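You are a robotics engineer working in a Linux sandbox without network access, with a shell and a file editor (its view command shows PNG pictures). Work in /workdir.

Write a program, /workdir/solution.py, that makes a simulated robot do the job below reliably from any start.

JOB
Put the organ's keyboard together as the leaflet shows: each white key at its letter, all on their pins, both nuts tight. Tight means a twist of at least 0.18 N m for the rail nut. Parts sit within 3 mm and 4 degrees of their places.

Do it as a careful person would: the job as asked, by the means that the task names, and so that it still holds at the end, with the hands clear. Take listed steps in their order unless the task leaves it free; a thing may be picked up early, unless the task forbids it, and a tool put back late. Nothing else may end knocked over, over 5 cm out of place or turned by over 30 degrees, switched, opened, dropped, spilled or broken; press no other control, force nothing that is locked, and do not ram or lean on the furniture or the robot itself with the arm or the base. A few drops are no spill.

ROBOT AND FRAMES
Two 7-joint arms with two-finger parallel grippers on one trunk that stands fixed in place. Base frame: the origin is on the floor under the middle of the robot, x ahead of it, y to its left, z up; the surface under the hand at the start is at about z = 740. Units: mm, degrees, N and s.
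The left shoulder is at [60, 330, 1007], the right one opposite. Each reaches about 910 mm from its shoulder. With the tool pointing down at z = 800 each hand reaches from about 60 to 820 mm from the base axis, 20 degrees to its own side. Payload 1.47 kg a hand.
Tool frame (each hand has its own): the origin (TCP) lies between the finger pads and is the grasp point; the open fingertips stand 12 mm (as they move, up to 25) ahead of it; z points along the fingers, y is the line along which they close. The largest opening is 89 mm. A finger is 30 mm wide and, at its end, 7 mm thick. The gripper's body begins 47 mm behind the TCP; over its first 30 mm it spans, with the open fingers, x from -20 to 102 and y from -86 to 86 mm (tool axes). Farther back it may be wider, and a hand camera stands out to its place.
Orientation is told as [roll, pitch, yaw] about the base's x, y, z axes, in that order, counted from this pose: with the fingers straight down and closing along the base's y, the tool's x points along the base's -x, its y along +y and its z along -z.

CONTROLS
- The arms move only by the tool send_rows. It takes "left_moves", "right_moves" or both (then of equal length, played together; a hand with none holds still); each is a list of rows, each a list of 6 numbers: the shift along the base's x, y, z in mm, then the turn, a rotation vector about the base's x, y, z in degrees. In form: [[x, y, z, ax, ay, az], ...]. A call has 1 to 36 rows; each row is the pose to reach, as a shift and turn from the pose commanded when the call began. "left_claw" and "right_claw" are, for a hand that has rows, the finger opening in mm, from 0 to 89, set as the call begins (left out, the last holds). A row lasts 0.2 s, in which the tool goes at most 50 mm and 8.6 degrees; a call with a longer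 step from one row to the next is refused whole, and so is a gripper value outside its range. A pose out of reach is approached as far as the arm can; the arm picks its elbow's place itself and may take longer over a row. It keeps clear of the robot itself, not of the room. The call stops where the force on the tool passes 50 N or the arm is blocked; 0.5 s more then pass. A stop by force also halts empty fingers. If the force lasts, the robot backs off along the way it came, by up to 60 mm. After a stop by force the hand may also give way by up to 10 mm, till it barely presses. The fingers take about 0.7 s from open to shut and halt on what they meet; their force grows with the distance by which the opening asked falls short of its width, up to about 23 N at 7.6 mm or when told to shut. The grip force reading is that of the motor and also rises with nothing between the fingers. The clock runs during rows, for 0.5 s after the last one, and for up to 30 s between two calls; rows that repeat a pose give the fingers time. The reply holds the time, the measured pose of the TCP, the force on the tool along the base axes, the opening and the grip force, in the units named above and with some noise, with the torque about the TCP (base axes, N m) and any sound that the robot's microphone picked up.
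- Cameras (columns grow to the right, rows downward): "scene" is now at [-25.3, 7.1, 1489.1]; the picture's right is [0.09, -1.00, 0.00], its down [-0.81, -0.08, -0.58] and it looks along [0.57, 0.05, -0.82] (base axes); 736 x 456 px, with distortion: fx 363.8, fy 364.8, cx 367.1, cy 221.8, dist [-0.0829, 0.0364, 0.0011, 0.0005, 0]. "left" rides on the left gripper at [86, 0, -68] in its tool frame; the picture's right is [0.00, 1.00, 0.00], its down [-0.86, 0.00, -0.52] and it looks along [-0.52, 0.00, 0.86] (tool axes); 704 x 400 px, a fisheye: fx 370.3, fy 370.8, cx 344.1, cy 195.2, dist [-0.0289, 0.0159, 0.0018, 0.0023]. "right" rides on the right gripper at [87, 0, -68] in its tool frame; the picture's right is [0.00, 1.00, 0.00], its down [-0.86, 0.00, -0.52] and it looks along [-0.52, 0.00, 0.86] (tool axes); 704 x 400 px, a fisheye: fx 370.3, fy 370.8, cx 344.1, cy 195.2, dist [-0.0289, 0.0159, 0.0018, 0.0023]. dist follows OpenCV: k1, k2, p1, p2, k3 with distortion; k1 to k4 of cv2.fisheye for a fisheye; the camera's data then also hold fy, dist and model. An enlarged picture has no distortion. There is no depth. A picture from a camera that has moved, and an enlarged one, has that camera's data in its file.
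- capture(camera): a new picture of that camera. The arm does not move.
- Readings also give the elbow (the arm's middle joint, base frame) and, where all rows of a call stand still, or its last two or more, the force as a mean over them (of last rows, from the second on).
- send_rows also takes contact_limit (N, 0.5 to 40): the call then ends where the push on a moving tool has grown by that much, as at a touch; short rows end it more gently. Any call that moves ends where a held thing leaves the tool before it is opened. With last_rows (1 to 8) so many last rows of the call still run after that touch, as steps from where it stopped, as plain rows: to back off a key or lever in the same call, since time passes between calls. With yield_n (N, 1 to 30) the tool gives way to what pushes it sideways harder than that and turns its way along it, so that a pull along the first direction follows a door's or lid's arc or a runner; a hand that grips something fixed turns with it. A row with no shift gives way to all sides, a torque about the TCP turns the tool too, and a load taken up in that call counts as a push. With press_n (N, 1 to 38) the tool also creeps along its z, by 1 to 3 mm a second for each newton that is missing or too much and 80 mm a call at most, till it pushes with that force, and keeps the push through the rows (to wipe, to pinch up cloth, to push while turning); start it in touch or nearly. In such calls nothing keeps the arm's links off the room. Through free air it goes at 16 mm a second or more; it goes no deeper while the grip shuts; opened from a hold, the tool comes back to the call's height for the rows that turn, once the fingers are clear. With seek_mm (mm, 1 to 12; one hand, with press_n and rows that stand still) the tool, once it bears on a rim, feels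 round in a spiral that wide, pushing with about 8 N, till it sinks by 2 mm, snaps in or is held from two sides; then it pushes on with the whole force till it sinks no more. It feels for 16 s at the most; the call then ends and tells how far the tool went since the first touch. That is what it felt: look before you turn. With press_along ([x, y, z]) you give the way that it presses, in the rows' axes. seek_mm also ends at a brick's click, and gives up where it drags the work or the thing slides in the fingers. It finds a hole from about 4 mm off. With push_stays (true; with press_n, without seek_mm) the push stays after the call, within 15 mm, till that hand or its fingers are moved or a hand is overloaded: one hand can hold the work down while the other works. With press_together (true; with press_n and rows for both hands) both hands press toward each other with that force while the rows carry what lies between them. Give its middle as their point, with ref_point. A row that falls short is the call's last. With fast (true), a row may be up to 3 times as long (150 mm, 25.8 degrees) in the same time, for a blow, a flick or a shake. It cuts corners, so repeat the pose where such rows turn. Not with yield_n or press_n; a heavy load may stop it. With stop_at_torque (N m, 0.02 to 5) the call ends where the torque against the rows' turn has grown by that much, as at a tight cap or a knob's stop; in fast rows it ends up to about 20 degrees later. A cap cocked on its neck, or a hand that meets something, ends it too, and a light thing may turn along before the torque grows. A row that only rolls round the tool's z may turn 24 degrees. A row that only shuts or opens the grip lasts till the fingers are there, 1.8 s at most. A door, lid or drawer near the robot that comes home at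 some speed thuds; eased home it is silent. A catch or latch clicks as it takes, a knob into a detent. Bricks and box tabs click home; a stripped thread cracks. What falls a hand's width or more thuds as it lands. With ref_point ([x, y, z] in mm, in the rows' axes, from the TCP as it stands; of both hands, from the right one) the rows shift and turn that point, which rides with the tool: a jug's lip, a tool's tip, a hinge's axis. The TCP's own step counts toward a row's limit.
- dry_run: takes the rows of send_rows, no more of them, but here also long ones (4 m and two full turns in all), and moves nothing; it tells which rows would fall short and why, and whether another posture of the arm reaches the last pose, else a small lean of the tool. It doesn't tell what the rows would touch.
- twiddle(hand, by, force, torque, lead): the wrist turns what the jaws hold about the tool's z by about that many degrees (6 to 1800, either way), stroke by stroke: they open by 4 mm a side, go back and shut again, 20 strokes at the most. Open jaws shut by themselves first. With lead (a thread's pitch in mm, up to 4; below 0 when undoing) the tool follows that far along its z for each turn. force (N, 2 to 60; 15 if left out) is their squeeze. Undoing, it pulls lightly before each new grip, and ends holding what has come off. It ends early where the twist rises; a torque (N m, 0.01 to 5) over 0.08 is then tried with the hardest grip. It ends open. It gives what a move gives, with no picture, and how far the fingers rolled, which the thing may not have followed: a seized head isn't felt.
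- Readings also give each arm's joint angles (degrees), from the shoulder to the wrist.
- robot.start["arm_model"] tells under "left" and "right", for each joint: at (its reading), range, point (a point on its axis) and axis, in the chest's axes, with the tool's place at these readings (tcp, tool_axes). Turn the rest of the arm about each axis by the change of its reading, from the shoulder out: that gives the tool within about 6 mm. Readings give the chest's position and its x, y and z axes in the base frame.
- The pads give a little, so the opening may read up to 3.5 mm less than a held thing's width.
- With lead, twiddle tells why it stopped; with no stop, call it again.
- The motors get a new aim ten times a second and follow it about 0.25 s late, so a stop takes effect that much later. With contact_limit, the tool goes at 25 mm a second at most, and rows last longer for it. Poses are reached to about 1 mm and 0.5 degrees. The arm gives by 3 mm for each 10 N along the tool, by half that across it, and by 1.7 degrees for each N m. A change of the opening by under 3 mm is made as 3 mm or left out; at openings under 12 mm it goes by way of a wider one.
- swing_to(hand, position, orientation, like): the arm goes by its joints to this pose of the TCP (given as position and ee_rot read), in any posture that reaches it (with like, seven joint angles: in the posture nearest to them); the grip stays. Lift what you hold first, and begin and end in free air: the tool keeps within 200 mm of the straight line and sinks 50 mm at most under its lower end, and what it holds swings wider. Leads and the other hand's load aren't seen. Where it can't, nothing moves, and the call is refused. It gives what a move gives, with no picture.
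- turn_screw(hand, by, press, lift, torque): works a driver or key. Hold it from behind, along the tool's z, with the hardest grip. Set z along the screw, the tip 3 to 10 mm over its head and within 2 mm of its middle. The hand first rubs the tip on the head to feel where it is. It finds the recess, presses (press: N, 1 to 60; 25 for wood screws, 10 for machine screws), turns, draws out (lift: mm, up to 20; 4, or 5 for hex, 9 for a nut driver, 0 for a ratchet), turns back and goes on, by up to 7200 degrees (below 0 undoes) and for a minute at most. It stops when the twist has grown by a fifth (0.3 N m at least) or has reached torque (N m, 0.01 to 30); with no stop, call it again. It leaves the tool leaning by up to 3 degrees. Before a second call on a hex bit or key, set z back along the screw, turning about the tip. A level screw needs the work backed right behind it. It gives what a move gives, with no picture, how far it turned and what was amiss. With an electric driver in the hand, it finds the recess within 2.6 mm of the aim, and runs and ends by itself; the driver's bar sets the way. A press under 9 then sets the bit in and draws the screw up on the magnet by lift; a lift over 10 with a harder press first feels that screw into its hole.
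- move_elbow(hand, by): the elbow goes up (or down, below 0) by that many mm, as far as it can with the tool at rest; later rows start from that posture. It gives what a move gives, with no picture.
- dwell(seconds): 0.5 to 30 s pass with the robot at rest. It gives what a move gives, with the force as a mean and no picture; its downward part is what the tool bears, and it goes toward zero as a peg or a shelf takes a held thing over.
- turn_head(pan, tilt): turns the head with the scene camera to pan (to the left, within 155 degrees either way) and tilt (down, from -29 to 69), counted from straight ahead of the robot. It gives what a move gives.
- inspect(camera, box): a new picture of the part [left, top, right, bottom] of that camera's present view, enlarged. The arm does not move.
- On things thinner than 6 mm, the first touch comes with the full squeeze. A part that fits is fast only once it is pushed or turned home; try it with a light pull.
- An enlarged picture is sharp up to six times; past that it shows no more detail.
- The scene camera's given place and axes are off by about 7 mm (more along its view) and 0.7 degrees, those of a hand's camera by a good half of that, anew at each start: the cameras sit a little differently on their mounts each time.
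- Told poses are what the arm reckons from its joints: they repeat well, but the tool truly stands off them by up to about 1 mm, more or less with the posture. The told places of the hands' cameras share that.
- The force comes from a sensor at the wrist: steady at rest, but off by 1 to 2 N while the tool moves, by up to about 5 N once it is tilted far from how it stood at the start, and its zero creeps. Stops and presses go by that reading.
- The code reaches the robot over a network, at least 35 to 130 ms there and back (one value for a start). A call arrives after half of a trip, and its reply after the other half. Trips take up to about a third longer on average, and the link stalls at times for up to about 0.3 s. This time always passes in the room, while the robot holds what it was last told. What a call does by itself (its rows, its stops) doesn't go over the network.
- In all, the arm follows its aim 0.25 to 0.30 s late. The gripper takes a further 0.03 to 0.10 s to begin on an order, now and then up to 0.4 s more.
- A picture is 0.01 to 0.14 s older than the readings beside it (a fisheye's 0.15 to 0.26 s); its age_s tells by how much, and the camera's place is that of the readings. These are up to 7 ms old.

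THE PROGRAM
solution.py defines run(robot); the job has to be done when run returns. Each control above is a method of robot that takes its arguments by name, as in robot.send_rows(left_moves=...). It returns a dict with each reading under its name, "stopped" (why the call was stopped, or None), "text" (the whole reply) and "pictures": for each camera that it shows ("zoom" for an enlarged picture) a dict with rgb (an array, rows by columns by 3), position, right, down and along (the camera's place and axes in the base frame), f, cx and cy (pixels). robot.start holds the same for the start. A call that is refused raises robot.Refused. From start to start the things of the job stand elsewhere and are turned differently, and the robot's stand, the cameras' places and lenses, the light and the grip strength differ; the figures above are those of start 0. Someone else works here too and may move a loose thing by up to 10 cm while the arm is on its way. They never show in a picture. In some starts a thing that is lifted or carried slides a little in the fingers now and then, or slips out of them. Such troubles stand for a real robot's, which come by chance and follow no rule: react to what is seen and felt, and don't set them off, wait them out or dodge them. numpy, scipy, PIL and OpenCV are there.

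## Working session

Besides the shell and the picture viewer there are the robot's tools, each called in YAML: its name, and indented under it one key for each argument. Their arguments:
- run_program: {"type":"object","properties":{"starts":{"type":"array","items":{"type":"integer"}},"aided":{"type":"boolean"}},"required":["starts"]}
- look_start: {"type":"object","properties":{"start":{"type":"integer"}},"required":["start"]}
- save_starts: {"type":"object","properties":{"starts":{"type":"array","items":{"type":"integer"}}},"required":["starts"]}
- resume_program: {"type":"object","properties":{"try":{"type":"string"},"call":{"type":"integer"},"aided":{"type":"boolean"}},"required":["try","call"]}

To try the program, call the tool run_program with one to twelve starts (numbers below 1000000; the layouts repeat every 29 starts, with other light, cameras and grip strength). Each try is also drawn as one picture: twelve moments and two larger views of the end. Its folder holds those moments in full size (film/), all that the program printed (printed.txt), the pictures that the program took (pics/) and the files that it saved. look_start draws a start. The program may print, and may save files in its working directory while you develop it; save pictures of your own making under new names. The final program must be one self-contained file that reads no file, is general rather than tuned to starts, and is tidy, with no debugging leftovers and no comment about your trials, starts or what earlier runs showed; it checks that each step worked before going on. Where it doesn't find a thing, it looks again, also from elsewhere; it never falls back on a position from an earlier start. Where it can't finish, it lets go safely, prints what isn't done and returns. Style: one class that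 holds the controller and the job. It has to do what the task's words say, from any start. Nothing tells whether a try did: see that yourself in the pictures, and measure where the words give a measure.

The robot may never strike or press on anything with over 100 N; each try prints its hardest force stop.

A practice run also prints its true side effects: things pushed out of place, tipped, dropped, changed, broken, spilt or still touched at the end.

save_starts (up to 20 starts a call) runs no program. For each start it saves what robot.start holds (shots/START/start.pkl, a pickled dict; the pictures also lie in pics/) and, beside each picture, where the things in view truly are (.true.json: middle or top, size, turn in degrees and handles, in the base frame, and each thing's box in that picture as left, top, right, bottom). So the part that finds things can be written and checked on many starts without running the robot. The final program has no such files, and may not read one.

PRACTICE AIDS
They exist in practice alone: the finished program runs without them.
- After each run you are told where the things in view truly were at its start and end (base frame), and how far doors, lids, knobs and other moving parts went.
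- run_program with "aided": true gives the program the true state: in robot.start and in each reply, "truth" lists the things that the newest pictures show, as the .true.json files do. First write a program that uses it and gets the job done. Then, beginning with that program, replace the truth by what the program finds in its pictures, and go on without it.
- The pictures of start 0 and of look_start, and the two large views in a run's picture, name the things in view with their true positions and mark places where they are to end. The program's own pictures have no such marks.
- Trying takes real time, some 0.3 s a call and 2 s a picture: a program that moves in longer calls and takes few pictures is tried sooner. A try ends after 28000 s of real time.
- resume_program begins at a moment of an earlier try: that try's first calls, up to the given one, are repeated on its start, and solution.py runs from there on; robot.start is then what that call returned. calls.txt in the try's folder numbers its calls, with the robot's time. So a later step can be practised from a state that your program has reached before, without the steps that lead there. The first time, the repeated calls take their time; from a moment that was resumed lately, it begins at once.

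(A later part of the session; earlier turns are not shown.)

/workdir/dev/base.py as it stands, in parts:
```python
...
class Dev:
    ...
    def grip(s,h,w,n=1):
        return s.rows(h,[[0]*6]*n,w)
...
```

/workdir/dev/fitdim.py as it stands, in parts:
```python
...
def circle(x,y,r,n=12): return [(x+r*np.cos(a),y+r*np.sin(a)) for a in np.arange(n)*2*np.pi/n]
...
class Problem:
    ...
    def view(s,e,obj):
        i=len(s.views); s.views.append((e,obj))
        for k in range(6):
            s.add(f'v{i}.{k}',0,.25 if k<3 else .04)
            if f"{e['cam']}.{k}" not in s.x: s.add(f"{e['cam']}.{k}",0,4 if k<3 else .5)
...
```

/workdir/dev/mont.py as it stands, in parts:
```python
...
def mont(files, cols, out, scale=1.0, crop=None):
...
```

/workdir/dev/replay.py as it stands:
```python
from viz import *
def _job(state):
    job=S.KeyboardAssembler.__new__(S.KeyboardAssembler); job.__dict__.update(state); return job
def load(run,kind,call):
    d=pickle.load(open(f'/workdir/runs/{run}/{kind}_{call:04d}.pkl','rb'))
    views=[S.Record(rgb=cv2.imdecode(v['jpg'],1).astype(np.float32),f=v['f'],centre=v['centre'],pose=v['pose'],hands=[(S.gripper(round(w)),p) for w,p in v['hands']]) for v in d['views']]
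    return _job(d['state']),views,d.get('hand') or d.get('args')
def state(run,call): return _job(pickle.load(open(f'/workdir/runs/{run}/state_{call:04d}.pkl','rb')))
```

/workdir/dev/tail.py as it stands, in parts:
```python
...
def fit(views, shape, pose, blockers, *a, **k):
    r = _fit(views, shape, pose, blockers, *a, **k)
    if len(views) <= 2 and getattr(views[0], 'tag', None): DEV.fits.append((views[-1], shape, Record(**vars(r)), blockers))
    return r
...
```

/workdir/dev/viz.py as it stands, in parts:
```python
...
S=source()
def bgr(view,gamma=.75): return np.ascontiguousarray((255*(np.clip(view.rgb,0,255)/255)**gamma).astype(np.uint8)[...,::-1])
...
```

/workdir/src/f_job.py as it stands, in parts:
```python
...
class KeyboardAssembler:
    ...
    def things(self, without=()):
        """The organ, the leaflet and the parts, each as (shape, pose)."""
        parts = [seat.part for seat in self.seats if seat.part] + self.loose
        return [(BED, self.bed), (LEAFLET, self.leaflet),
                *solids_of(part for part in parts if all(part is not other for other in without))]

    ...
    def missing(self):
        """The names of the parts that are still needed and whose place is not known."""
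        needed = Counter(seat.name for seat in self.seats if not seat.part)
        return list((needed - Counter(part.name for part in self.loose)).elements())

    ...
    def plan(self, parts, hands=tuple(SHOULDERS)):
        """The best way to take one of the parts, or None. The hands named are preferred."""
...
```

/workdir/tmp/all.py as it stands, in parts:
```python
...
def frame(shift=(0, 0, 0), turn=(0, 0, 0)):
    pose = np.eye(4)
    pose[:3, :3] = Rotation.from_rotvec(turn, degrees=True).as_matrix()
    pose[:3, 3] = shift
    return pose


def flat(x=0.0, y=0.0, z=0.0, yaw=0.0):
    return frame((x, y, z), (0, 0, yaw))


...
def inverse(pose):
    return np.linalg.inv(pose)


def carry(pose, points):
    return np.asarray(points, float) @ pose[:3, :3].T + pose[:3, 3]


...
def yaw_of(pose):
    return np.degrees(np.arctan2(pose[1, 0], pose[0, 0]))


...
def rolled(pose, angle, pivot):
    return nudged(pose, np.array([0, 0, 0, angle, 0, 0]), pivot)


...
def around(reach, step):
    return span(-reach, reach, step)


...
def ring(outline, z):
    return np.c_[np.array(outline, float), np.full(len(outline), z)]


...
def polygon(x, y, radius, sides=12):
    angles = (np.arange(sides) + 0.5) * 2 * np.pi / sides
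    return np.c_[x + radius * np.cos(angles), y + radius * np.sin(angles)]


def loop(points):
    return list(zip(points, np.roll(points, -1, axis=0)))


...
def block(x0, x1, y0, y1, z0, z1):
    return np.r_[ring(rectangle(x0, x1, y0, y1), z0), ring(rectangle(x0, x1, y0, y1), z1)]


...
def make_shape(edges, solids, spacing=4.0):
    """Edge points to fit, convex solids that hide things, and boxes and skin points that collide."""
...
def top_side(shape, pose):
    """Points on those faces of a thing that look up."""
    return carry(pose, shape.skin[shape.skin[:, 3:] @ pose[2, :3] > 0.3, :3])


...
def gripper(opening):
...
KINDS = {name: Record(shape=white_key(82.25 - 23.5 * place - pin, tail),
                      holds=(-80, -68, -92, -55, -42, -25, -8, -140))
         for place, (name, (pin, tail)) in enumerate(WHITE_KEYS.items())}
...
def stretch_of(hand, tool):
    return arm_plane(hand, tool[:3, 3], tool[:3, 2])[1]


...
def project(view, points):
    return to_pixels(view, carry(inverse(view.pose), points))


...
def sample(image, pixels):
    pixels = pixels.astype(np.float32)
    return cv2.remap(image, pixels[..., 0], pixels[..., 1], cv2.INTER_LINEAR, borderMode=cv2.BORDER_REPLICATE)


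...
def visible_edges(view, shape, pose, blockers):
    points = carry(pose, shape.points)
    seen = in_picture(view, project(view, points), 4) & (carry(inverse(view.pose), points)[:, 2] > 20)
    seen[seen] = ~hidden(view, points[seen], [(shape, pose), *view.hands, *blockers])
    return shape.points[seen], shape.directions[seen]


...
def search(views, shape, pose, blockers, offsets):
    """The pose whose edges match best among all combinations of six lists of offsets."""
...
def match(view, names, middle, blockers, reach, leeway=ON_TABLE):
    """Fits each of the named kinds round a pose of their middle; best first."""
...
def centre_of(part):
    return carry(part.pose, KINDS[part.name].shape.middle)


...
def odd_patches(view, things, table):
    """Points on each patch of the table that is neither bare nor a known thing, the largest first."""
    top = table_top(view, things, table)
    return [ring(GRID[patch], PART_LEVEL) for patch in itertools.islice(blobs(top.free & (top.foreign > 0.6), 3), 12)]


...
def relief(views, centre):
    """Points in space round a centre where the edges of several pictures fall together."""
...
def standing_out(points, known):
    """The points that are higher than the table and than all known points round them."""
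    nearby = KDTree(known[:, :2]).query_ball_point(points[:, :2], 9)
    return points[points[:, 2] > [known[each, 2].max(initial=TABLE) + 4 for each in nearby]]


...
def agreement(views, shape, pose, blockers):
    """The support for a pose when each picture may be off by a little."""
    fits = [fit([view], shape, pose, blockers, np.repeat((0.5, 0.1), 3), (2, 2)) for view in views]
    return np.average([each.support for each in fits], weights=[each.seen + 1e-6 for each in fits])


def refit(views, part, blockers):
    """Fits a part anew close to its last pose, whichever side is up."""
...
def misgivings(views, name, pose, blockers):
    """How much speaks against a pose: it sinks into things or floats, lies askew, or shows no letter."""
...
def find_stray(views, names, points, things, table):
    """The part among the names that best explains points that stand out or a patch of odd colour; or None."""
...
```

```bash
cd /workdir; python3 dev/brief.py 032
```

```text
===== 032_start29
   [120] F right side 0 hold -80 pitch 0 open 21 twist 99 direct True dw -0.3 
key F: the F part slipped out of the fingers
[133] SCAN [ 547. -537.] found F[657, -579, 749]0.99
key F: the fingers closed to 0.0 mm, not on the F part
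[152] SCAN [ 657. -579.] found F[578, -583, 749]0.89
   [272] wide C right side 0 hold -80 pitch 0 open 32 twist 2 direct False dw -0.1 
[279] PUT wide C[460, -120, 749]0.00
   [413] black right side 0 hold 2 pitch 8 open 21 twist -35 direct False dw 0.3 
[419] PUT black[461, -120, 754]0.00
END 712 real=1939
touch -0.8 0.3 resist 111 27 3 4 pecks []
===== 032_start32
   [381] black right side 0 hold -8 pitch 0 open 21 twist -60 direct False dw 0.1 
[388] PUT black[460, -120, 754]0.00
   [421] strip left side 0 hold 0 pitch 0 open 19 twist -38 direct True dw -0.0 
[442] drag: DRAG rail[801, 243, 745]0.82
hold-down rail: no hand could get round the rail part
[451] SCAN [801. 243.] found rail[792, 199, 746]0.80
   [459] rail left side 0 hold 0 pitch 35 open 43 twist 84 direct False dw 0.5 
[468] PUT rail[460, 120, 746]0.00
   [509] nut right side 0 hold 0 pitch 0 open 34 twist 9 direct False dw 0.7 
[516] PUT nut[459, -120, 748]0.00
   [628] nut right side 0 hold 0 pitch 35 open 34 twist -30 direct False dw -0.1 
[635] PUT nut[461, -120, 748]0.00
END 745 real=1976
touch -1.0 0.3 resist 112 25 7 8 pecks [('[66] D left', 2), ('[294] black left', 2)]
===== 032_start33
   [328] black left side 0 hold -88 pitch 8 open 21 twist -100 direct True dw -0.0 
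black key 5: the black part does not lie as it was seen
[360] SCAN [ 783. -299.] found black[789, -301, 754]0.63
   [367] black right side 0 hold -8 pitch 0 open 21 twist -61 direct False dw 0.4 
[373] PUT black[461, -120, 754]0.00
   [409] strip left side 0 hold 0 pitch 0 open 19 twist 61 direct True dw 0.1 
[443] drag: DRAG rail[799, 141, 745]0.90
hold-down rail: no hand could get round the rail part
[452] SCAN [799. 141.] found rail[776, 180, 746]0.87
   [594] nut right side 0 hold 0 pitch 25 open 34 twist -8 direct False dw 0.9 
[601] PUT nut[459, -120, 748]0.00
END 708 real=1974
touch -0.4 1.0 resist 112 1 4 5 pecks [('[409] strip left', 2)]
===== 032_start35
   [180] A right side 0 hold -80 pitch 0 open 21 twist -11 direct True dw -0.3 
key B: the B part slipped out of the fingers
[216] SCAN [572. 224.] found B[571, 197, 751]up[-0.  1.  0.]0.73
   [224] B left side 3 hold -140 pitch 0 open 27 twist -16 direct False dw -0.5 
[235] HANDED to right side 0 hold -80
[244] PUT B[420, -81, 749]0.00
   [422] strip left side 0 hold 0 pitch 0 open 19 twist -21 direct True dw -0.1 
[445] drag: DRAG rail[785, 324, 745]0.92
hold-down rail: no hand could get round the rail part
[454] SCAN [785. 324.] found rail[750, 298, 746]0.85
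END 695 real=1929
touch -0.5 1.1 resist 112 1 3 4 pecks []
===== 032_start39
   [339] black right side 0 hold -8 pitch 8 open 21 twist -9 direct False dw 0.4 
[346] PUT black[461, -120, 754]0.00
   [378] strip left side 0 hold 0 pitch 0 open 19 twist 118 direct True dw -0.1 
[402] drag: DRAG rail[804, 366, 745]0.92
hold-down rail: no hand could get round the rail part
[411] SCAN [804. 366.] found rail[754, 454, 746]0.82
   [449] nut right side 0 hold 0 pitch 8 open 34 twist -5 direct False dw 0.8 
[456] PUT nut[460, -120, 748]0.00
   [575] nut right side 0 hold 0 pitch 45 open 34 twist -44 direct False dw 0.4 
[583] PUT nut[460, -121, 748]0.00
END 690 real=1811
touch -0.4 0.5 resist 111 25 6 7 pecks [('[467] nut left', 2)]
===== 032_start45
   [342] black right side 0 hold -60 pitch 0 open 21 twist -54 direct False dw -0.4 
[349] PUT black[460, -120, 754]0.00
   [381] strip left side 0 hold 0 pitch 0 open 19 twist 86 direct True dw 0.1 
[405] drag: DRAG rail[905, 454, 745]0.94
hold-down rail: no hand could get round the rail part
[414] SCAN [905. 454.] found rail[869, 426, 746]0.87
hold-down rail: the fingers closed to 0.0 mm, not on the rail part
[433] SCAN [869. 426.] found rail[877, 440, 746]0.93
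hold-down rail: the fingers closed to 0.0 mm, not on the rail part
[452] SCAN [877. 440.] found rail[883, 443, 746]0.92
hold-down rail: the rail part does not lie in the fingers as it should
[467] PUT [459.4 119.7 747.2]
[479] SCAN [459. 120.] found rail[460, 120, 746]0.89
   [515] nut right side 0 hold 0 pitch 0 open 34 twist 22 direct False dw 0.7 
[522] PUT nut[460, -119, 748]0.00
END 732 real=1982
touch -0.7 0.3 resist 112 2 7 8 pecks [('[285] black left', 2)]
===== 032_start46
   [99] E right side 0 hold -92 pitch 0 open 22 twist -70 direct True dw -0.3 
key F: the fingers closed to 0.0 mm, not on the F part
[133] SCAN [ 747. -497.] found F[684, -492, 749]1.00
   [428] rail left side 0 hold 105 pitch 25 open 27 twist 60 direct False dw 0.4 
[436] PUT rail[460, 120, 746]0.00
   [578] nut right side 0 hold 0 pitch 45 open 34 twist -49 direct False dw 0.7 
[586] PUT nut[460, -120, 748]0.00
END 694 real=1848
touch -1.1 0.9 resist 112 27 5 7 pecks []
===== 032_start48
   [68] D left side 0 hold -80 pitch 0 open 22 twist 85 direct True dw -0.3 
key D: the D part slipped out of the fingers
[79] SCAN [544. 328.] found D[492, 369, 749]0.97
key D: a finger landed on something by the D part
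[95] SCAN [493. 370.] found D[496, 298, 749]0.95
   [102] D left side 0 hold -80 pitch 0 open 22 twist 96 direct True dw -0.3 
key E: the E part does not lie in the fingers as it should
key E: the E part slipped out of the fingers
[141] SCAN [521. 174.] found E[521, 178, 749]0.94
   [190] F right side 0 hold -80 pitch 8 open 21 twist -9 direct True dw -0.3 
key F: the F part slipped out of the fingers
[202] SCAN [ 542. -180.] found F[534, -169, 748]up[-0.1  1.   0. ]0.63 black[618, -178, 754]0.64
   [210] F right side 3 hold -80 pitch 0 open 27 twist -127 direct False dw -0.4 
[220] HANDED to left side 0 hold -140
[229] PUT F[421, 40, 749]0.00
   [462] black right side 0 hold -72 pitch 0 open 21 twist 106 direct True dw -0.4 
front strip: the strip part slipped out of the fingers
[500] SCAN [388. 145.] found strip[389, 146, 751]0.74
   [508] strip left side 0 hold 0 pitch 0 open 19 twist 11 direct True dw 0.1 
[528] drag: DRAG rail[845, 310, 745]0.85
hold-down rail: no hand could get round the rail part
[537] SCAN [845. 310.] found rail[747, 308, 746]0.94
   [575] nut right side 0 hold 0 pitch 0 open 34 twist 13 direct False dw 0.7 
[582] PUT nut[460, -120, 748]0.00
   [696] nut right side 0 hold 0 pitch 8 open 34 twist -10 direct True dw -0.0 
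right nut: the nut part slipped out of the fingers
[707] SCAN [ 752. -381.] found nut[774, -420, 748]0.65
   [714] nut right side 0 hold 0 pitch 8 open 34 twist 1 direct True dw -0.0 
right nut: the nut does not get tight
[736] SCAN [725. -62.] found nut[725, -62, 803]up[-0. -0. -1.]0.56
   [743] nut right side 2 hold 0 pitch 55 open 34 twist -92 direct False dw -0.0 
[751] PUT [ 460.1 -119.6  755.9]
[760] SCAN [ 460. -120.] found  missing ['nut']
[779] SCAN [ 960. -471.] found  missing ['nut']
right nut: no fingertip can get there
[787] SCAN [ 960. -471.] found  missing ['nut']
[798] SCAN [664.  50.] found nut[462, -121, 753]up[ 1. -0.  0.]0.71
   [805] nut left side 1 hold 0 pitch 55 open 34 twist -86 direct False dw 0.2 
[812] PUT [460.2 120.6 750.8]
[822] SCAN [460. 121.] found nut[461, 120, 748]0.83
END 929 real=2715
touch -0.4 0.7 resist 111 25 5 6 pecks [('[149] E left', 2)]
```

```bash
cd /workdir; awk '/^\[707 /,/^\[743 /' runs/032_start48/log.txt | sed -E 's/ t=[0-9]+ real=[0-9]+//' | cut -c1-170 | grep -v swing_to; echo; awk '/^\[414 /,/^\[467 /' runs/032_start45/log.txt | sed -E 's/ t=[0-9]+ real=[0-9]+//' | cut -c1-170| grep -v swing_to; cd dev; cat > t1.py <<'EOF'
from replay import *
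ims=[]
def crop(v,at,r=45,out=260):
    c=S.project(v,np.array(at,float)).astype(int); im=cv2.copyMakeBorder(bgr(v,.7),200,200,200,200,0)
    return cv2.resize(im[c[1]+200-r:c[1]+200+r,c[0]+200-r:c[0]+200+r],(out,out),interpolation=cv2.INTER_CUBIC)
for call,at in ((707,(774,-420,748)),(736,(725,-62,803)),(760,(462,-121,753))):
    j,views,_=load('032_start48','scan',call); ims+=[crop(v,at,32) for v in views[:2]]
import glob
fs=[f for f in sorted(glob.glob('/workdir/runs/032_start48/fit_07[0-3]*.jpg'))]; print([f[-8:-4] for f in fs])
ims+=[cv2.resize(cv2.imread(f),(260,260),interpolation=cv2.INTER_AREA) for f in fs[:6]]
mont(ims,6,'/workdir/tmp/a.jpg')
EOF
python3 t1.py
```

```text
[707] scan: SCAN [ 752. -381.] found nut[774, -420, 748]0.65 missing []
   fit 0709 nut:0.64
[714] measure_held: [-0.9  0.1  2.   0.  -0.5 -0. ]
[714] pick_up: nut right side 0 hold 0 pitch 8 open 34 twist 1 direct True dw -0.0 [0, 55, -12, 63, 12, 55, -4]
   fit 0714 ?:0.39 ?:0.39 ?:0.67 ?:0.68 ?:0.68
[716] measure_held: [ 0.  -0.   0.   0.   0.1 -0. ]
[716] bed_in: [-0.7 -0.4 -0.1 -0.1 -0.1 -0.2]
   fit 0716 ?:0.66 ?:0.64 ?:0.66 ?:0.65 ?:0.47 bed:0.67
[718] settle: [ 0.3  0.2 -0.2  0.2  0.2 -0.2]
[719] feel: left 0.4 F [1.7, -0.3, 0.0] stop False
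[720] measure_held: [ 0.  0. -0. -0. -0. -0.]
   fit 0720 ?:0.65 ?:0.62 ?:0.65 ?:0.64 ?:0.46
[722] let_go: [-0.4 -0.2 -0.2 -0.5 -0.1 -0.2]
[724] bed_in: [ 0.1 -0.  -0.4  0.1 -0.2 -0.2]
   fit 0724 bed:0.79
right nut: the nut does not get tight
--- right nut (call 727)
[736] scan: SCAN [725. -62.] found nut[725, -62, 803]up[-0. -0. -1.]0.56 missing []
   fit 0738 nut:0.68 nut:0.71
[743] measure_held: [-0.5  0.3  0.2  0.   1.4  0. ]

[414] scan: SCAN [905. 454.] found rail[869, 426, 746]0.87 missing []
   fit 0416 rail:0.74
hold-down rail: the fingers closed to 0.0 mm, not on the rail part
--- hold-down rail (call 420)
[433] scan: SCAN [869. 426.] found rail[877, 440, 746]0.93 missing []
   fit 0435 rail:0.91
hold-down rail: the fingers closed to 0.0 mm, not on the rail part
--- hold-down rail (call 439)
[452] scan: SCAN [877. 440.] found rail[883, 443, 746]0.92 missing []
   fit 0454 rail:0.90
hold-down rail: the rail part does not lie in the fingers as it should
--- hold-down rail (call 460)
   fit 0460 ?:0.16 ?:0.35 ?:0.29 ?:0.26 ?:0.28
    move_elbow 462 left [-30, 65, 24, 47, 10, 51, -64] -> [-30, 65, 24, 47, 10, 51, -64]
[465] feel: left 2.8 F [-0.5, -0.9, -0.3] stop False
[467] put_down: PUT [459.4 119.7 747.2]
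['0709', '0714', '0716', '0720', '0724', '0738']
```

View /workdir/tmp/a.jpg

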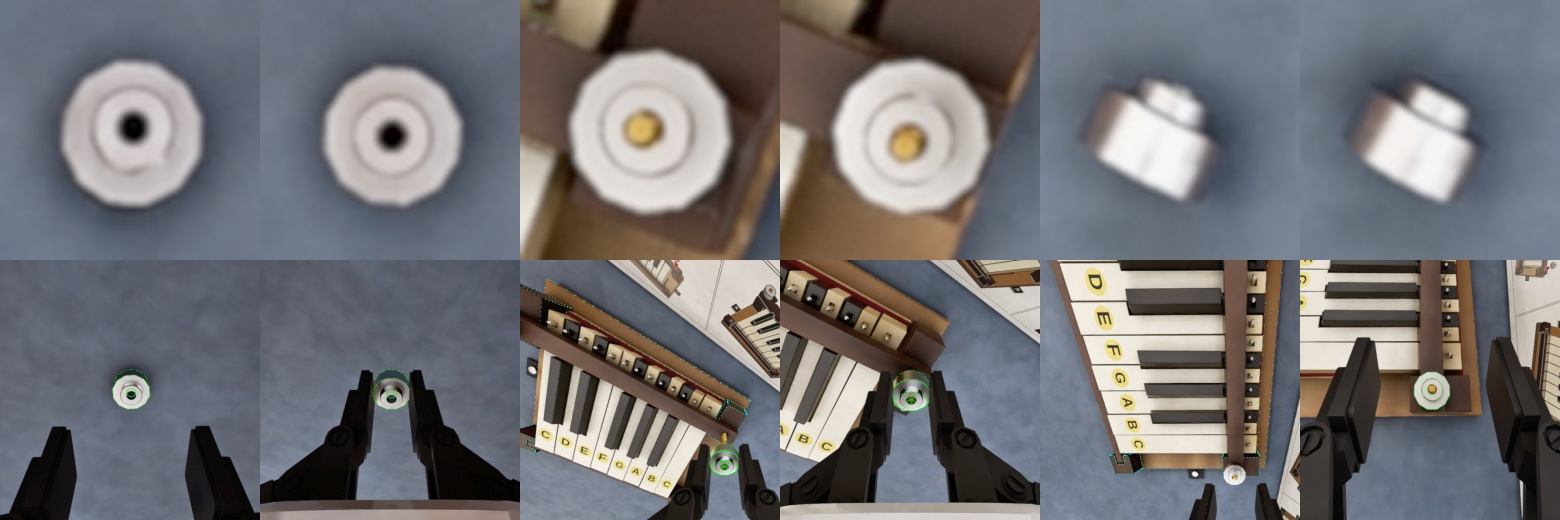

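```bash
cd /workdir/dev; cat > n4.py <<'EOF'
from replay import *
import glob,re
# ring support on sight views of nuts
COLLAR=S.make_shape(S.loop(S.ring(S.polygon(0,0,7.5),8)),[S.block(-1,1,-1,1,0,1)])
def ringness(view,centre,blockers):
    pose=S.flat(*centre)
    pts=lambda r:S.ring(S.polygon(centre[0],centre[1],r,36),centre[2]+8)
    radii=np.arange(5.0,10.1,0.5)
    L=np.log(S.sample(view.rgb,S.project(view,np.array([pts(r) for r in radii]))).mean(2)+8)
    return np.median(np.ptp(L,axis=0)), np.median(abs(np.diff(L,2,axis=0)).max(0))
out=[]
for f in sorted(glob.glob('/workdir/runs/0[23]*/log.txt')):
    run=f.split('/')[-2]
    if int(run[:3])<25 or run[:3] in('030','031'): continue
    for l in open(f):
        m=re.match(r'   fit (\d+) (nut:.*)',l)
        if not m: continue
        try: j,(v,),hand=load(run,'view',int(m.group(1)))
        except Exception as e: continue
        nuts=[p for p in j.loose if p.name=='nut']
        tool=j.tool(hand)[:3,3]; p=min(nuts,key=lambda p:np.linalg.norm(S.centre_of(p)-tool))
        if abs(p.pose[2,2])<.9: continue
        bl=j.things([p]); res=[]
        for flip in (0,180):
            base=p.pose if p.pose[2,2]>0 else S.rolled(p.pose,180,S.KINDS['nut'].shape.middle)
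            pose=S.rolled(base,flip,S.KINDS['nut'].shape.middle)
            pose=S.search([v],S.KINDS['nut'].shape,pose,bl,(S.around(9,1.5),S.around(9,1.5),(0,),(0,),(0,),S.around(15,3)))
            r=S.fit([v],S.KINDS['nut'].shape,pose,bl,S.ON_TABLE); c=S.carry(r.pose,(0,0,8)); res.append((r.support,*ringness(v,c,bl)))
        lean=np.degrees(np.arccos(-j.tool(hand)[2,2]))
        print(run[:3],run[9:],m.group(1),'up' if p.pose[2,2]>0 else 'DOWN',f'{lean:.0f}',' | '.join(' '.join(f'{x:.2f}' for x in r) for r in res),flush=True)
EOF
python3 n4.py > ../tmp/n4.txt 2>&1; wc -l ../tmp/n4.txt; grep -E "DOWN|032 48" ../tmp/n4.txt; echo; grep up ../tmp/n4.txt | awk '{print $0, $10-$6}' | sort -k13 -g | tail -8; echo; grep up ../tmp/n4.txt | sort -k7 -g | tail -6
```

```text
12 ../tmp/n4.txt

025 0 0504 up 16 0.72 0.07 0.04 | 0.14 0.08 0.04 -0.58
025 0 0624 up 16 0.75 0.10 0.04 | 0.17 0.11 0.04 -0.58
025 0 0522 up 16 0.76 0.12 0.03 | 0.26 0.12 0.04 -0.5
025 0 0509 up 16 0.00 0.08 0.10 | 0.00 0.08 0.10 0
025 0 0527 up 16 0.00 0.00 0.00 | 0.00 0.00 0.00 0
025 0 0529 up 16 0.00 0.04 0.02 | 0.00 0.04 0.02 0
025 0 0534 up 16 0.00 0.00 0.00 | 0.00 0.00 0.00 0

025 0 0534 up 16 0.00 0.00 0.00 | 0.00 0.00 0.00
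025 0 0529 up 16 0.00 0.04 0.02 | 0.00 0.04 0.02
025 0 0504 up 16 0.72 0.07 0.04 | 0.14 0.08 0.04
025 0 0509 up 16 0.00 0.08 0.10 | 0.00 0.08 0.10
025 0 0624 up 16 0.75 0.10 0.04 | 0.17 0.11 0.04
025 0 0522 up 16 0.76 0.12 0.03 | 0.26 0.12 0.04
```

```bash
cd /workdir/dev; cat > t2.py <<'EOF'
from replay import *
old=S.fit_anyhow
def fa(*a):
    r=old(*a); print('  row',a[2][:3,3].round(),'->',S.centre_of(r).round(),r.pose[2,:3].round(1),round(float(r.support),2)); return r
S.fit_anyhow=fa
for run,call in [('032_start48',760),('032_start48',707)]:
    j,views,(centre,)=load(run,'scan',call); print(run,call,centre)
    known=np.concatenate([S.top_side(*t) for t in j.things()]); P=S.relief(views,centre); print(len(S.standing_out(P,known)),[len(p) for p in S.odd_patches(views[0],j.things(),j.table)])
    S.find_stray(views,j.missing(),P,j.things(),j.table)
ims=[cv2.resize(cv2.imread(f'/workdir/runs/032_start45/fit_{c:04d}.jpg'),(380,380),interpolation=cv2.INTER_AREA) for c in (416,435,454,460)]
mont(ims,4,'/workdir/tmp/a.jpg')
for c in (416,435,454):
    j,(v,),hand=load('032_start45','view',c); p=[x for x in j.loose if x.name=='rail'][0]; plan=j.plan([p],[hand])
    print(c,plan.hand,plan.grip.hold,plan.grip.pitch,plan.opening,round(S.stretch_of(plan.hand,plan.tool)),round(plan.cost),'skew',round(S.yaw_of(plan.tool@S.inverse(p.pose@plan.grip.pose))),'lowest',S.carry(plan.tool,S.gripper(plan.opening).corners)[:,2].min().round(1),S.carry(plan.tool,S.gripper(18).corners)[:,2].min().round(1))
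EOF
python3 t2.py
```

```text
032_start48 760 [ 460.06 -119.59  740.  ]
149 [52]
  row [ 461. -119.  758.] -> [ 461. -116.  752.] [ 1. -0.  0.] 0.5
  row [606.  57. 838.] -> [606.  57. 846.] [0. 0. 1.] 0.0
  row [638.  -3. 813.] -> [638.  -3. 821.] [0. 0. 1.] 0.0
  row [ 461. -120.  756.] -> [ 461. -116.  752.] [ 1. -0.  0.] 0.51
032_start48 707 [ 752.12 -380.85  740.  ]
132 [599, 53]
  row [ 774. -420.  751.] -> [ 774. -420.  748.] [0. 0. 1.] 0.65
  row [ 876. -258.  756.] -> [ 872. -262.  745.] [ 1.   0.  -0.1] -0.09
  row [ 773. -419.  756.] -> [ 774. -420.  748.] [0. 0. 1.] 0.65
416 left 0 35 53 633 198 skew 45 lowest 745.0 742.5
435 left 0 45 43 631 192 skew 30 lowest 743.7 742.5
454 left 75 35 43 635 183 skew 15 lowest 743.8 742.5
```

```bash
cd /workdir/dev; tail -4 ../tmp/n4.txt | cut -c1-200; sed -i "s|        nuts=\[p for p in j.loose if p.name=='nut'\]|        nuts=[p for p in j.loose if p.name=='nut']\n        if not nuts or j.held: continue|" n4.py; python3 n4.py > ../tmp/n4.txt 2>&1; wc -l ../tmp/n4.txt; grep -E "DOWN|032 48" ../tmp/n4.txt; echo; grep up ../tmp/n4.txt | awk '{print $0, $10-$6}' | sort -k13 -g | tail -6; echo; grep up ../tmp/n4.txt | sort -k7 -g | tail -5
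```

```text
  File "/workdir/dev/n4.py", line 21, in <module>
    tool=j.tool(hand)[:3,3]; p=min(nuts,key=lambda p:np.linalg.norm(S.centre_of(p)-tool))
                               ~~~^^^^^^^^^^^^^^^^^^^^^^^^^^^^^^^^^^^^^^^^^^^^^^^^^^^^^^^
ValueError: min() iterable argument is empty
92 ../tmp/n4.txt
027 6 0855 DOWN 55 0.79 0.71 1.33 | 0.81 0.83 1.54
029 40 0587 DOWN 55 0.73 1.18 1.93 | 0.70 1.06 1.54
032 48 0570 up 0 0.87 0.01 0.01 | 0.24 0.02 0.01
032 48 0588 up 0 0.81 0.02 0.01 | 0.17 0.02 0.01
032 48 0691 up 8 0.83 0.01 0.01 | 0.15 0.01 0.01
032 48 0709 up 8 0.64 0.64 0.74 | 0.80 0.56 0.68
032 48 0738 DOWN 55 0.79 0.40 0.59 | 0.69 0.43 0.58
032 48 0827 up 8 0.85 0.02 0.01 | 0.23 0.02 0.01

029 40 0552 up 25 0.65 0.16 0.05 | 0.29 0.16 0.04 -0.36
032 32 0623 up 35 0.65 0.09 0.06 | 0.31 0.08 0.06 -0.34
032 46 0471 up 25 0.64 0.14 0.09 | 0.31 0.12 0.07 -0.33
028 30 0558 up 45 0.74 0.06 0.03 | 0.42 0.07 0.03 -0.32
028 37 0684 up 16 0.76 0.12 0.02 | 0.44 0.11 0.02 -0.32
032 48 0709 up 8 0.64 0.64 0.74 | 0.80 0.56 0.68 0.16

028 30 0440 up 25 0.70 0.16 0.04 | 0.33 0.16 0.05
028 38 0649 up 25 0.73 0.16 0.06 | 0.26 0.15 0.06
029 40 0552 up 25 0.65 0.16 0.05 | 0.29 0.16 0.04
026 16 0699 up 25 0.72 0.18 0.02 | 0.27 0.17 0.02
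032 48 0709 up 8 0.64 0.64 0.74 | 0.80 0.56 0.68
```

View /workdir/tmp/a.jpg

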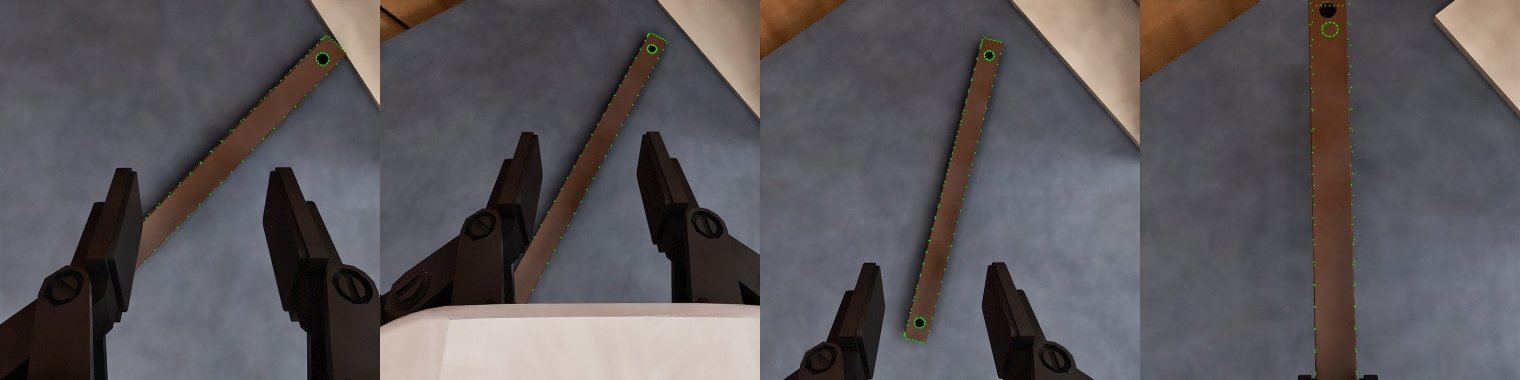

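```bash
cd /workdir/dev; cat > t2.py <<'EOF'
from replay import *
import glob,re
def ringness(view,pose):
    rings=np.array([S.ring(S.polygon(0,0,r,36),16) for r in (5.5,6.5,7.5,8.5,9.5)])
    L=np.log(S.sample(view.rgb,S.project(view,S.carry(pose,rings))).mean(2)+8)
    return np.median(np.ptp(L,axis=0)), np.median(abs(np.diff(L,2,axis=0)).max(0))
N=S.KINDS['nut'].shape
for f in sorted(glob.glob('/workdir/runs/0[23]*/log.txt')):
    run=f.split('/')[-2]
    if int(run[:3])<25 or run[:3] in('030','031'): continue
    for l in open(f):
        m=re.match(r'\[(\d+) .*SCAN.* nut\[(-?\d+), (-?\d+), (\d+)\](up\[[^\]]*\])?',l)
        if not m: continue
        up=1 if not m.group(5) else float(m.group(5)[3:-1].split()[2])
        if abs(up)<.9: continue
        j,views,_=load(run,'scan',int(m.group(1))); c=np.array([float(m.group(k)) for k in (2,3,4)])
        pose=S.flat(*c[:2],c[2]-8); r=S.refit(views,S.Record(name='nut',pose=pose),j.things())
        print(run,m.group(1),up,' | '.join('%.2f %.2f'%ringness(v,r.pose) for v in views))
j,views,_=load('032_start48','scan',760); bl=j.things(); ims=[]
for yaw in range(0,360,30):
    pose=S.flat(462,-121,753,yaw)@S.frame(turn=(0,90,0))@S.frame(-N.middle)
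    pose=S.search(views[:3],N,pose,bl,(S.around(4.5,1.5),)*3+((0,),)*3)
    r=S.fit(views,N,pose,bl,np.repeat((4,8),3),(4,3,3,2,2)); a=S.agreement(views,N,r.pose,bl)
    print(yaw,S.carry(r.pose,N.middle).round(),r.pose[:3,2].round(2),round(r.support,2),round(a,2),round(S.misgivings(views,'nut',r.pose,bl),2))
EOF
python3 t2.py
```

```text
025_start0 520 1 0.02 0.02 | 0.02 0.02 | 0.03 0.02 | 0.03 0.02
026_start16 593 1 0.01 0.01 | 0.00 0.00 | 0.02 0.01 | 0.00 0.00
026_start17 559 1 0.04 0.02 | 0.04 0.02 | 0.02 0.01 | 0.04 0.02
026_start17 683 1 0.00 0.00 | 0.01 0.01 | 0.01 0.01 | 0.01 0.01
026_start3 507 1 0.01 0.01 | 0.01 0.01 | 0.00 0.00 | 0.01 0.01
026_start4 685 1 0.03 0.02 | 0.02 0.02 | 0.03 0.01 | 0.05 0.03
027_start6 752 -1.0 0.04 0.03 | 0.18 0.20 | 0.25 0.37 | 0.23 0.30
027_start6 877 1 0.03 0.01 | 0.01 0.01 | 0.01 0.01 | 0.01 0.01
028_start34 518 1 0.05 0.02 | 0.01 0.01 | 0.02 0.01 | 0.03 0.01
029_start40 585 -1.0 0.49 0.73 | 0.45 0.62 | 0.41 0.60 | 0.38 0.50
029_start40 635 1 0.01 0.01 | 0.02 0.01 | 0.04 0.01 | 0.02 0.01
029_start40 761 1 0.01 0.01 | 0.05 0.01 | 0.03 0.01 | 0.02 0.01
029_start47 453 1 0.04 0.02 | 0.02 0.02 | 0.01 0.01 | 0.03 0.01
032_start48 707 1 0.28 0.25 | 0.23 0.24 | 0.17 0.20 | 0.23 0.20
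032_start48 736 -1.0 0.16 0.21 | 0.18 0.24 | 0.17 0.18 | 0.15 0.17
032_start48 822 1 0.01 0.01 | 0.01 0.01 | 0.01 0.01 | 0.01 0.01
0 [ 461. -120.  758.] [ 1.   -0.01 -0.01] 0.41 0.42 0.04
30 [ 459. -122.  752.] [ 0.9   0.44 -0.03] 0.24 0.26 0.04
60 [ 462. -121.  748.] [ 0.47  0.88 -0.03] 0.27 0.28 0.1
90 [ 456. -120.  752.] [-0.03  1.   -0.01] 0.36 0.37 0.04
120 [ 460. -118.  752.] [-0.5   0.87  0.02] 0.28 0.28 0.04
150 [ 460. -119.  749.] [-0.83  0.55  0.03] 0.27 0.28 0.07
180 [ 461. -116.  752.] [-1.    0.01  0.02] 0.54 0.54 0.04
210 [ 462. -121.  750.] [-0.89 -0.45  0.02] 0.25 0.25 0.04
240 [ 459. -120.  751.] [-0.44 -0.9   0.03] 0.27 0.28 0.04
270 [ 457. -120.  754.] [ 0.07 -1.   -0.01] 0.36 0.37 0.04
300 [ 463. -116.  753.] [ 0.49 -0.87 -0.08] 0.23 0.24 0.04
330 [ 461. -117.  749.] [ 0.88 -0.46  0.05] 0.28 0.28 0.08
```

```bash
cd /workdir/dev; cat > t2.py <<'EOF'
from replay import *
N=S.KINDS['nut'].shape
j,views,_=load('032_start48','scan',760); bl=j.things(); ims=[]
j2=state('032_start48',int(sorted(f[6:10] for f in __import__('os').listdir('/workdir/runs/032_start48') if f.startswith('state_08'))[0]))
_,_,_=0,0,0
j3,(v3,),hand=load('032_start48','view',800); true=[p for p in j3.loose if p.name=='nut'][0].pose; print(true.round(2))
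pose=S.flat(461,-116,752,180)@S.frame(turn=(0,90,0))@S.frame(-N.middle)
r=S.fit(views,N,pose,bl,np.repeat((4,8),3),(4,3,3,2,2))
r2=S.fit(views,N,true,bl,np.repeat((4,8),3),(4,3,3,2,2)); print(r2.support,S.agreement(views,N,r2.pose,bl),S.carry(r2.pose,N.middle))
for P in (r.pose,r2.pose):
  for v in views:
    c=S.project(v,np.array([461,-119,753.])).astype(int); k=6
    im=cv2.resize(bgr(v,.9)[c[1]-28:c[1]+28,c[0]-28:c[0]+28],None,fx=k,fy=k,interpolation=cv2.INTER_CUBIC)
    for u in S.project(v,S.carry(P,S.visible_edges(v,N,P,bl)[0])): cv2.circle(im,(((u-c+28)+.5)*k).astype(int).tolist(),2,(0,200,0),-1)
    ims.append(im)
mont(ims,4,'/workdir/tmp/a.jpg')
EOF
python3 t2.py
```

```text
[[   0.03    0.01   -1.    469.87]
 [  -0.      1.      0.01 -120.91]
 [   1.     -0.      0.03  752.78]
 [   0.      0.      0.      1.  ]]
0.5305331747640933 0.5437351004663078 [ 460.97 -120.22  752.77]
```

```bash
cd /workdir; ls; ls dev src; wc -l src/*; cat dev/build.py; cat dev/n4.py
```

```text
dev
pics
runs
shots
solution.py
src
start0
tmp
dev:
ba1.py
ba2.py
base.py
brief.py
build.py
cam.py
collect.py
e1.py
e2.py
e3.py
e4.py
e5.py
e6.py
e7.py
ed.py
f1.py
f2.py
f3.py
far.py
far2.py
fitdim.py
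fixpk.py
g1.py
h1.py
h2.py
h3.py
ik.py
j1.py
lay.py
leaf.py
lg.py
mock.py
mont.py
n1.py
n2.py
n3.py
n4.py
o1.py
o2.py
replay.py
s1.py
s2.py
s3.py
s4.py
s5.py
s6.py
s7.py
slides.py
t1.py
t2.py
t3.py
t4.py
t_find.py
tail.py
viz.py
x1.py
x_drop.py
x_exp.py
x_scan.py
x_skip.py

src:
a_geometry.py
b_models.py
c_vision.py
d_finding.py
d_strays.py
e_plan.py
f_job.py
   95 src/a_geometry.py
  249 src/b_models.py
  168 src/c_vision.py
  201 src/d_finding.py
  178 src/d_strays.py
  146 src/e_plan.py
  868 src/f_job.py
 1905 total
"build.py final | dev [RUN CALL] [extra.py]"
import sys,glob,base64,zlib
src=''.join(open(f).read() for f in sorted(glob.glob('/workdir/src/*.py')))
if sys.argv[1]=='dev':
    a=[x for x in sys.argv[2:] if not x.endswith('.py')]
    src+=open('/workdir/dev/tail.py').read()
    if a: src+=f"RESUME={base64.b64encode(zlib.compress(open(f'/workdir/runs/{a[0]}/state_{int(a[1]):04d}.pkl','rb').read()))!r}\nRESUME_CALL={int(a[1])}\n"
    else: src+='RESUME=None\n'
    for x in sys.argv[2:]:
        if x.endswith('.py'): src+=open(x).read()
open('/workdir/solution.py','w').write(src); compile(src,'solution.py','exec')
from replay import *
import glob,re
# ring support on sight views of nuts
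COLLAR=S.make_shape(S.loop(S.ring(S.polygon(0,0,7.5),8)),[S.block(-1,1,-1,1,0,1)])
def ringness(view,centre,blockers):
    pose=S.flat(*centre)
    pts=lambda r:S.ring(S.polygon(centre[0],centre[1],r,36),centre[2]+8)
    radii=np.arange(5.0,10.1,0.5)
    L=np.log(S.sample(view.rgb,S.project(view,np.array([pts(r) for r in radii]))).mean(2)+8)
    return np.median(np.ptp(L,axis=0)), np.median(abs(np.diff(L,2,axis=0)).max(0))
out=[]
for f in sorted(glob.glob('/workdir/runs/0[23]*/log.txt')):
    run=f.split('/')[-2]
    if int(run[:3])<25 or run[:3] in('030','031'): continue
    for l in open(f):
        m=re.match(r'   fit (\d+) (nut:.*)',l)
        if not m: continue
        try: j,(v,),hand=load(run,'view',int(m.group(1)))
        except Exception as e: continue
        nuts=[p for p in j.loose if p.name=='nut']
        if not nuts or j.held: continue
        tool=j.tool(hand)[:3,3]; p=min(nuts,key=lambda p:np.linalg.norm(S.centre_of(p)-tool))
        if abs(p.pose[2,2])<.9: continue
        bl=j.things([p]); res=[]
        for flip in (0,180):
            base=p.pose if p.pose[2,2]>0 else S.rolled(p.pose,180,S.KINDS['nut'].shape.middle)
            pose=S.rolled(base,flip,S.KINDS['nut'].shape.middle)
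            pose=S.search([v],S.KINDS['nut'].shape,pose,bl,(S.around(9,1.5),S.around(9,1.5),(0,),(0,),(0,),S.around(15,3)))
            r=S.fit([v],S.KINDS['nut'].shape,pose,bl,S.ON_TABLE); c=S.carry(r.pose,(0,0,8)); res.append((r.support,*ringness(v,c,bl)))
        lean=np.degrees(np.arccos(-j.tool(hand)[2,2]))
        print(run[:3],run[9:],m.group(1),'up' if p.pose[2,2]>0 else 'DOWN',f'{lean:.0f}',' | '.join(' '.join(f'{x:.2f}' for x in r) for r in res),flush=True)
```

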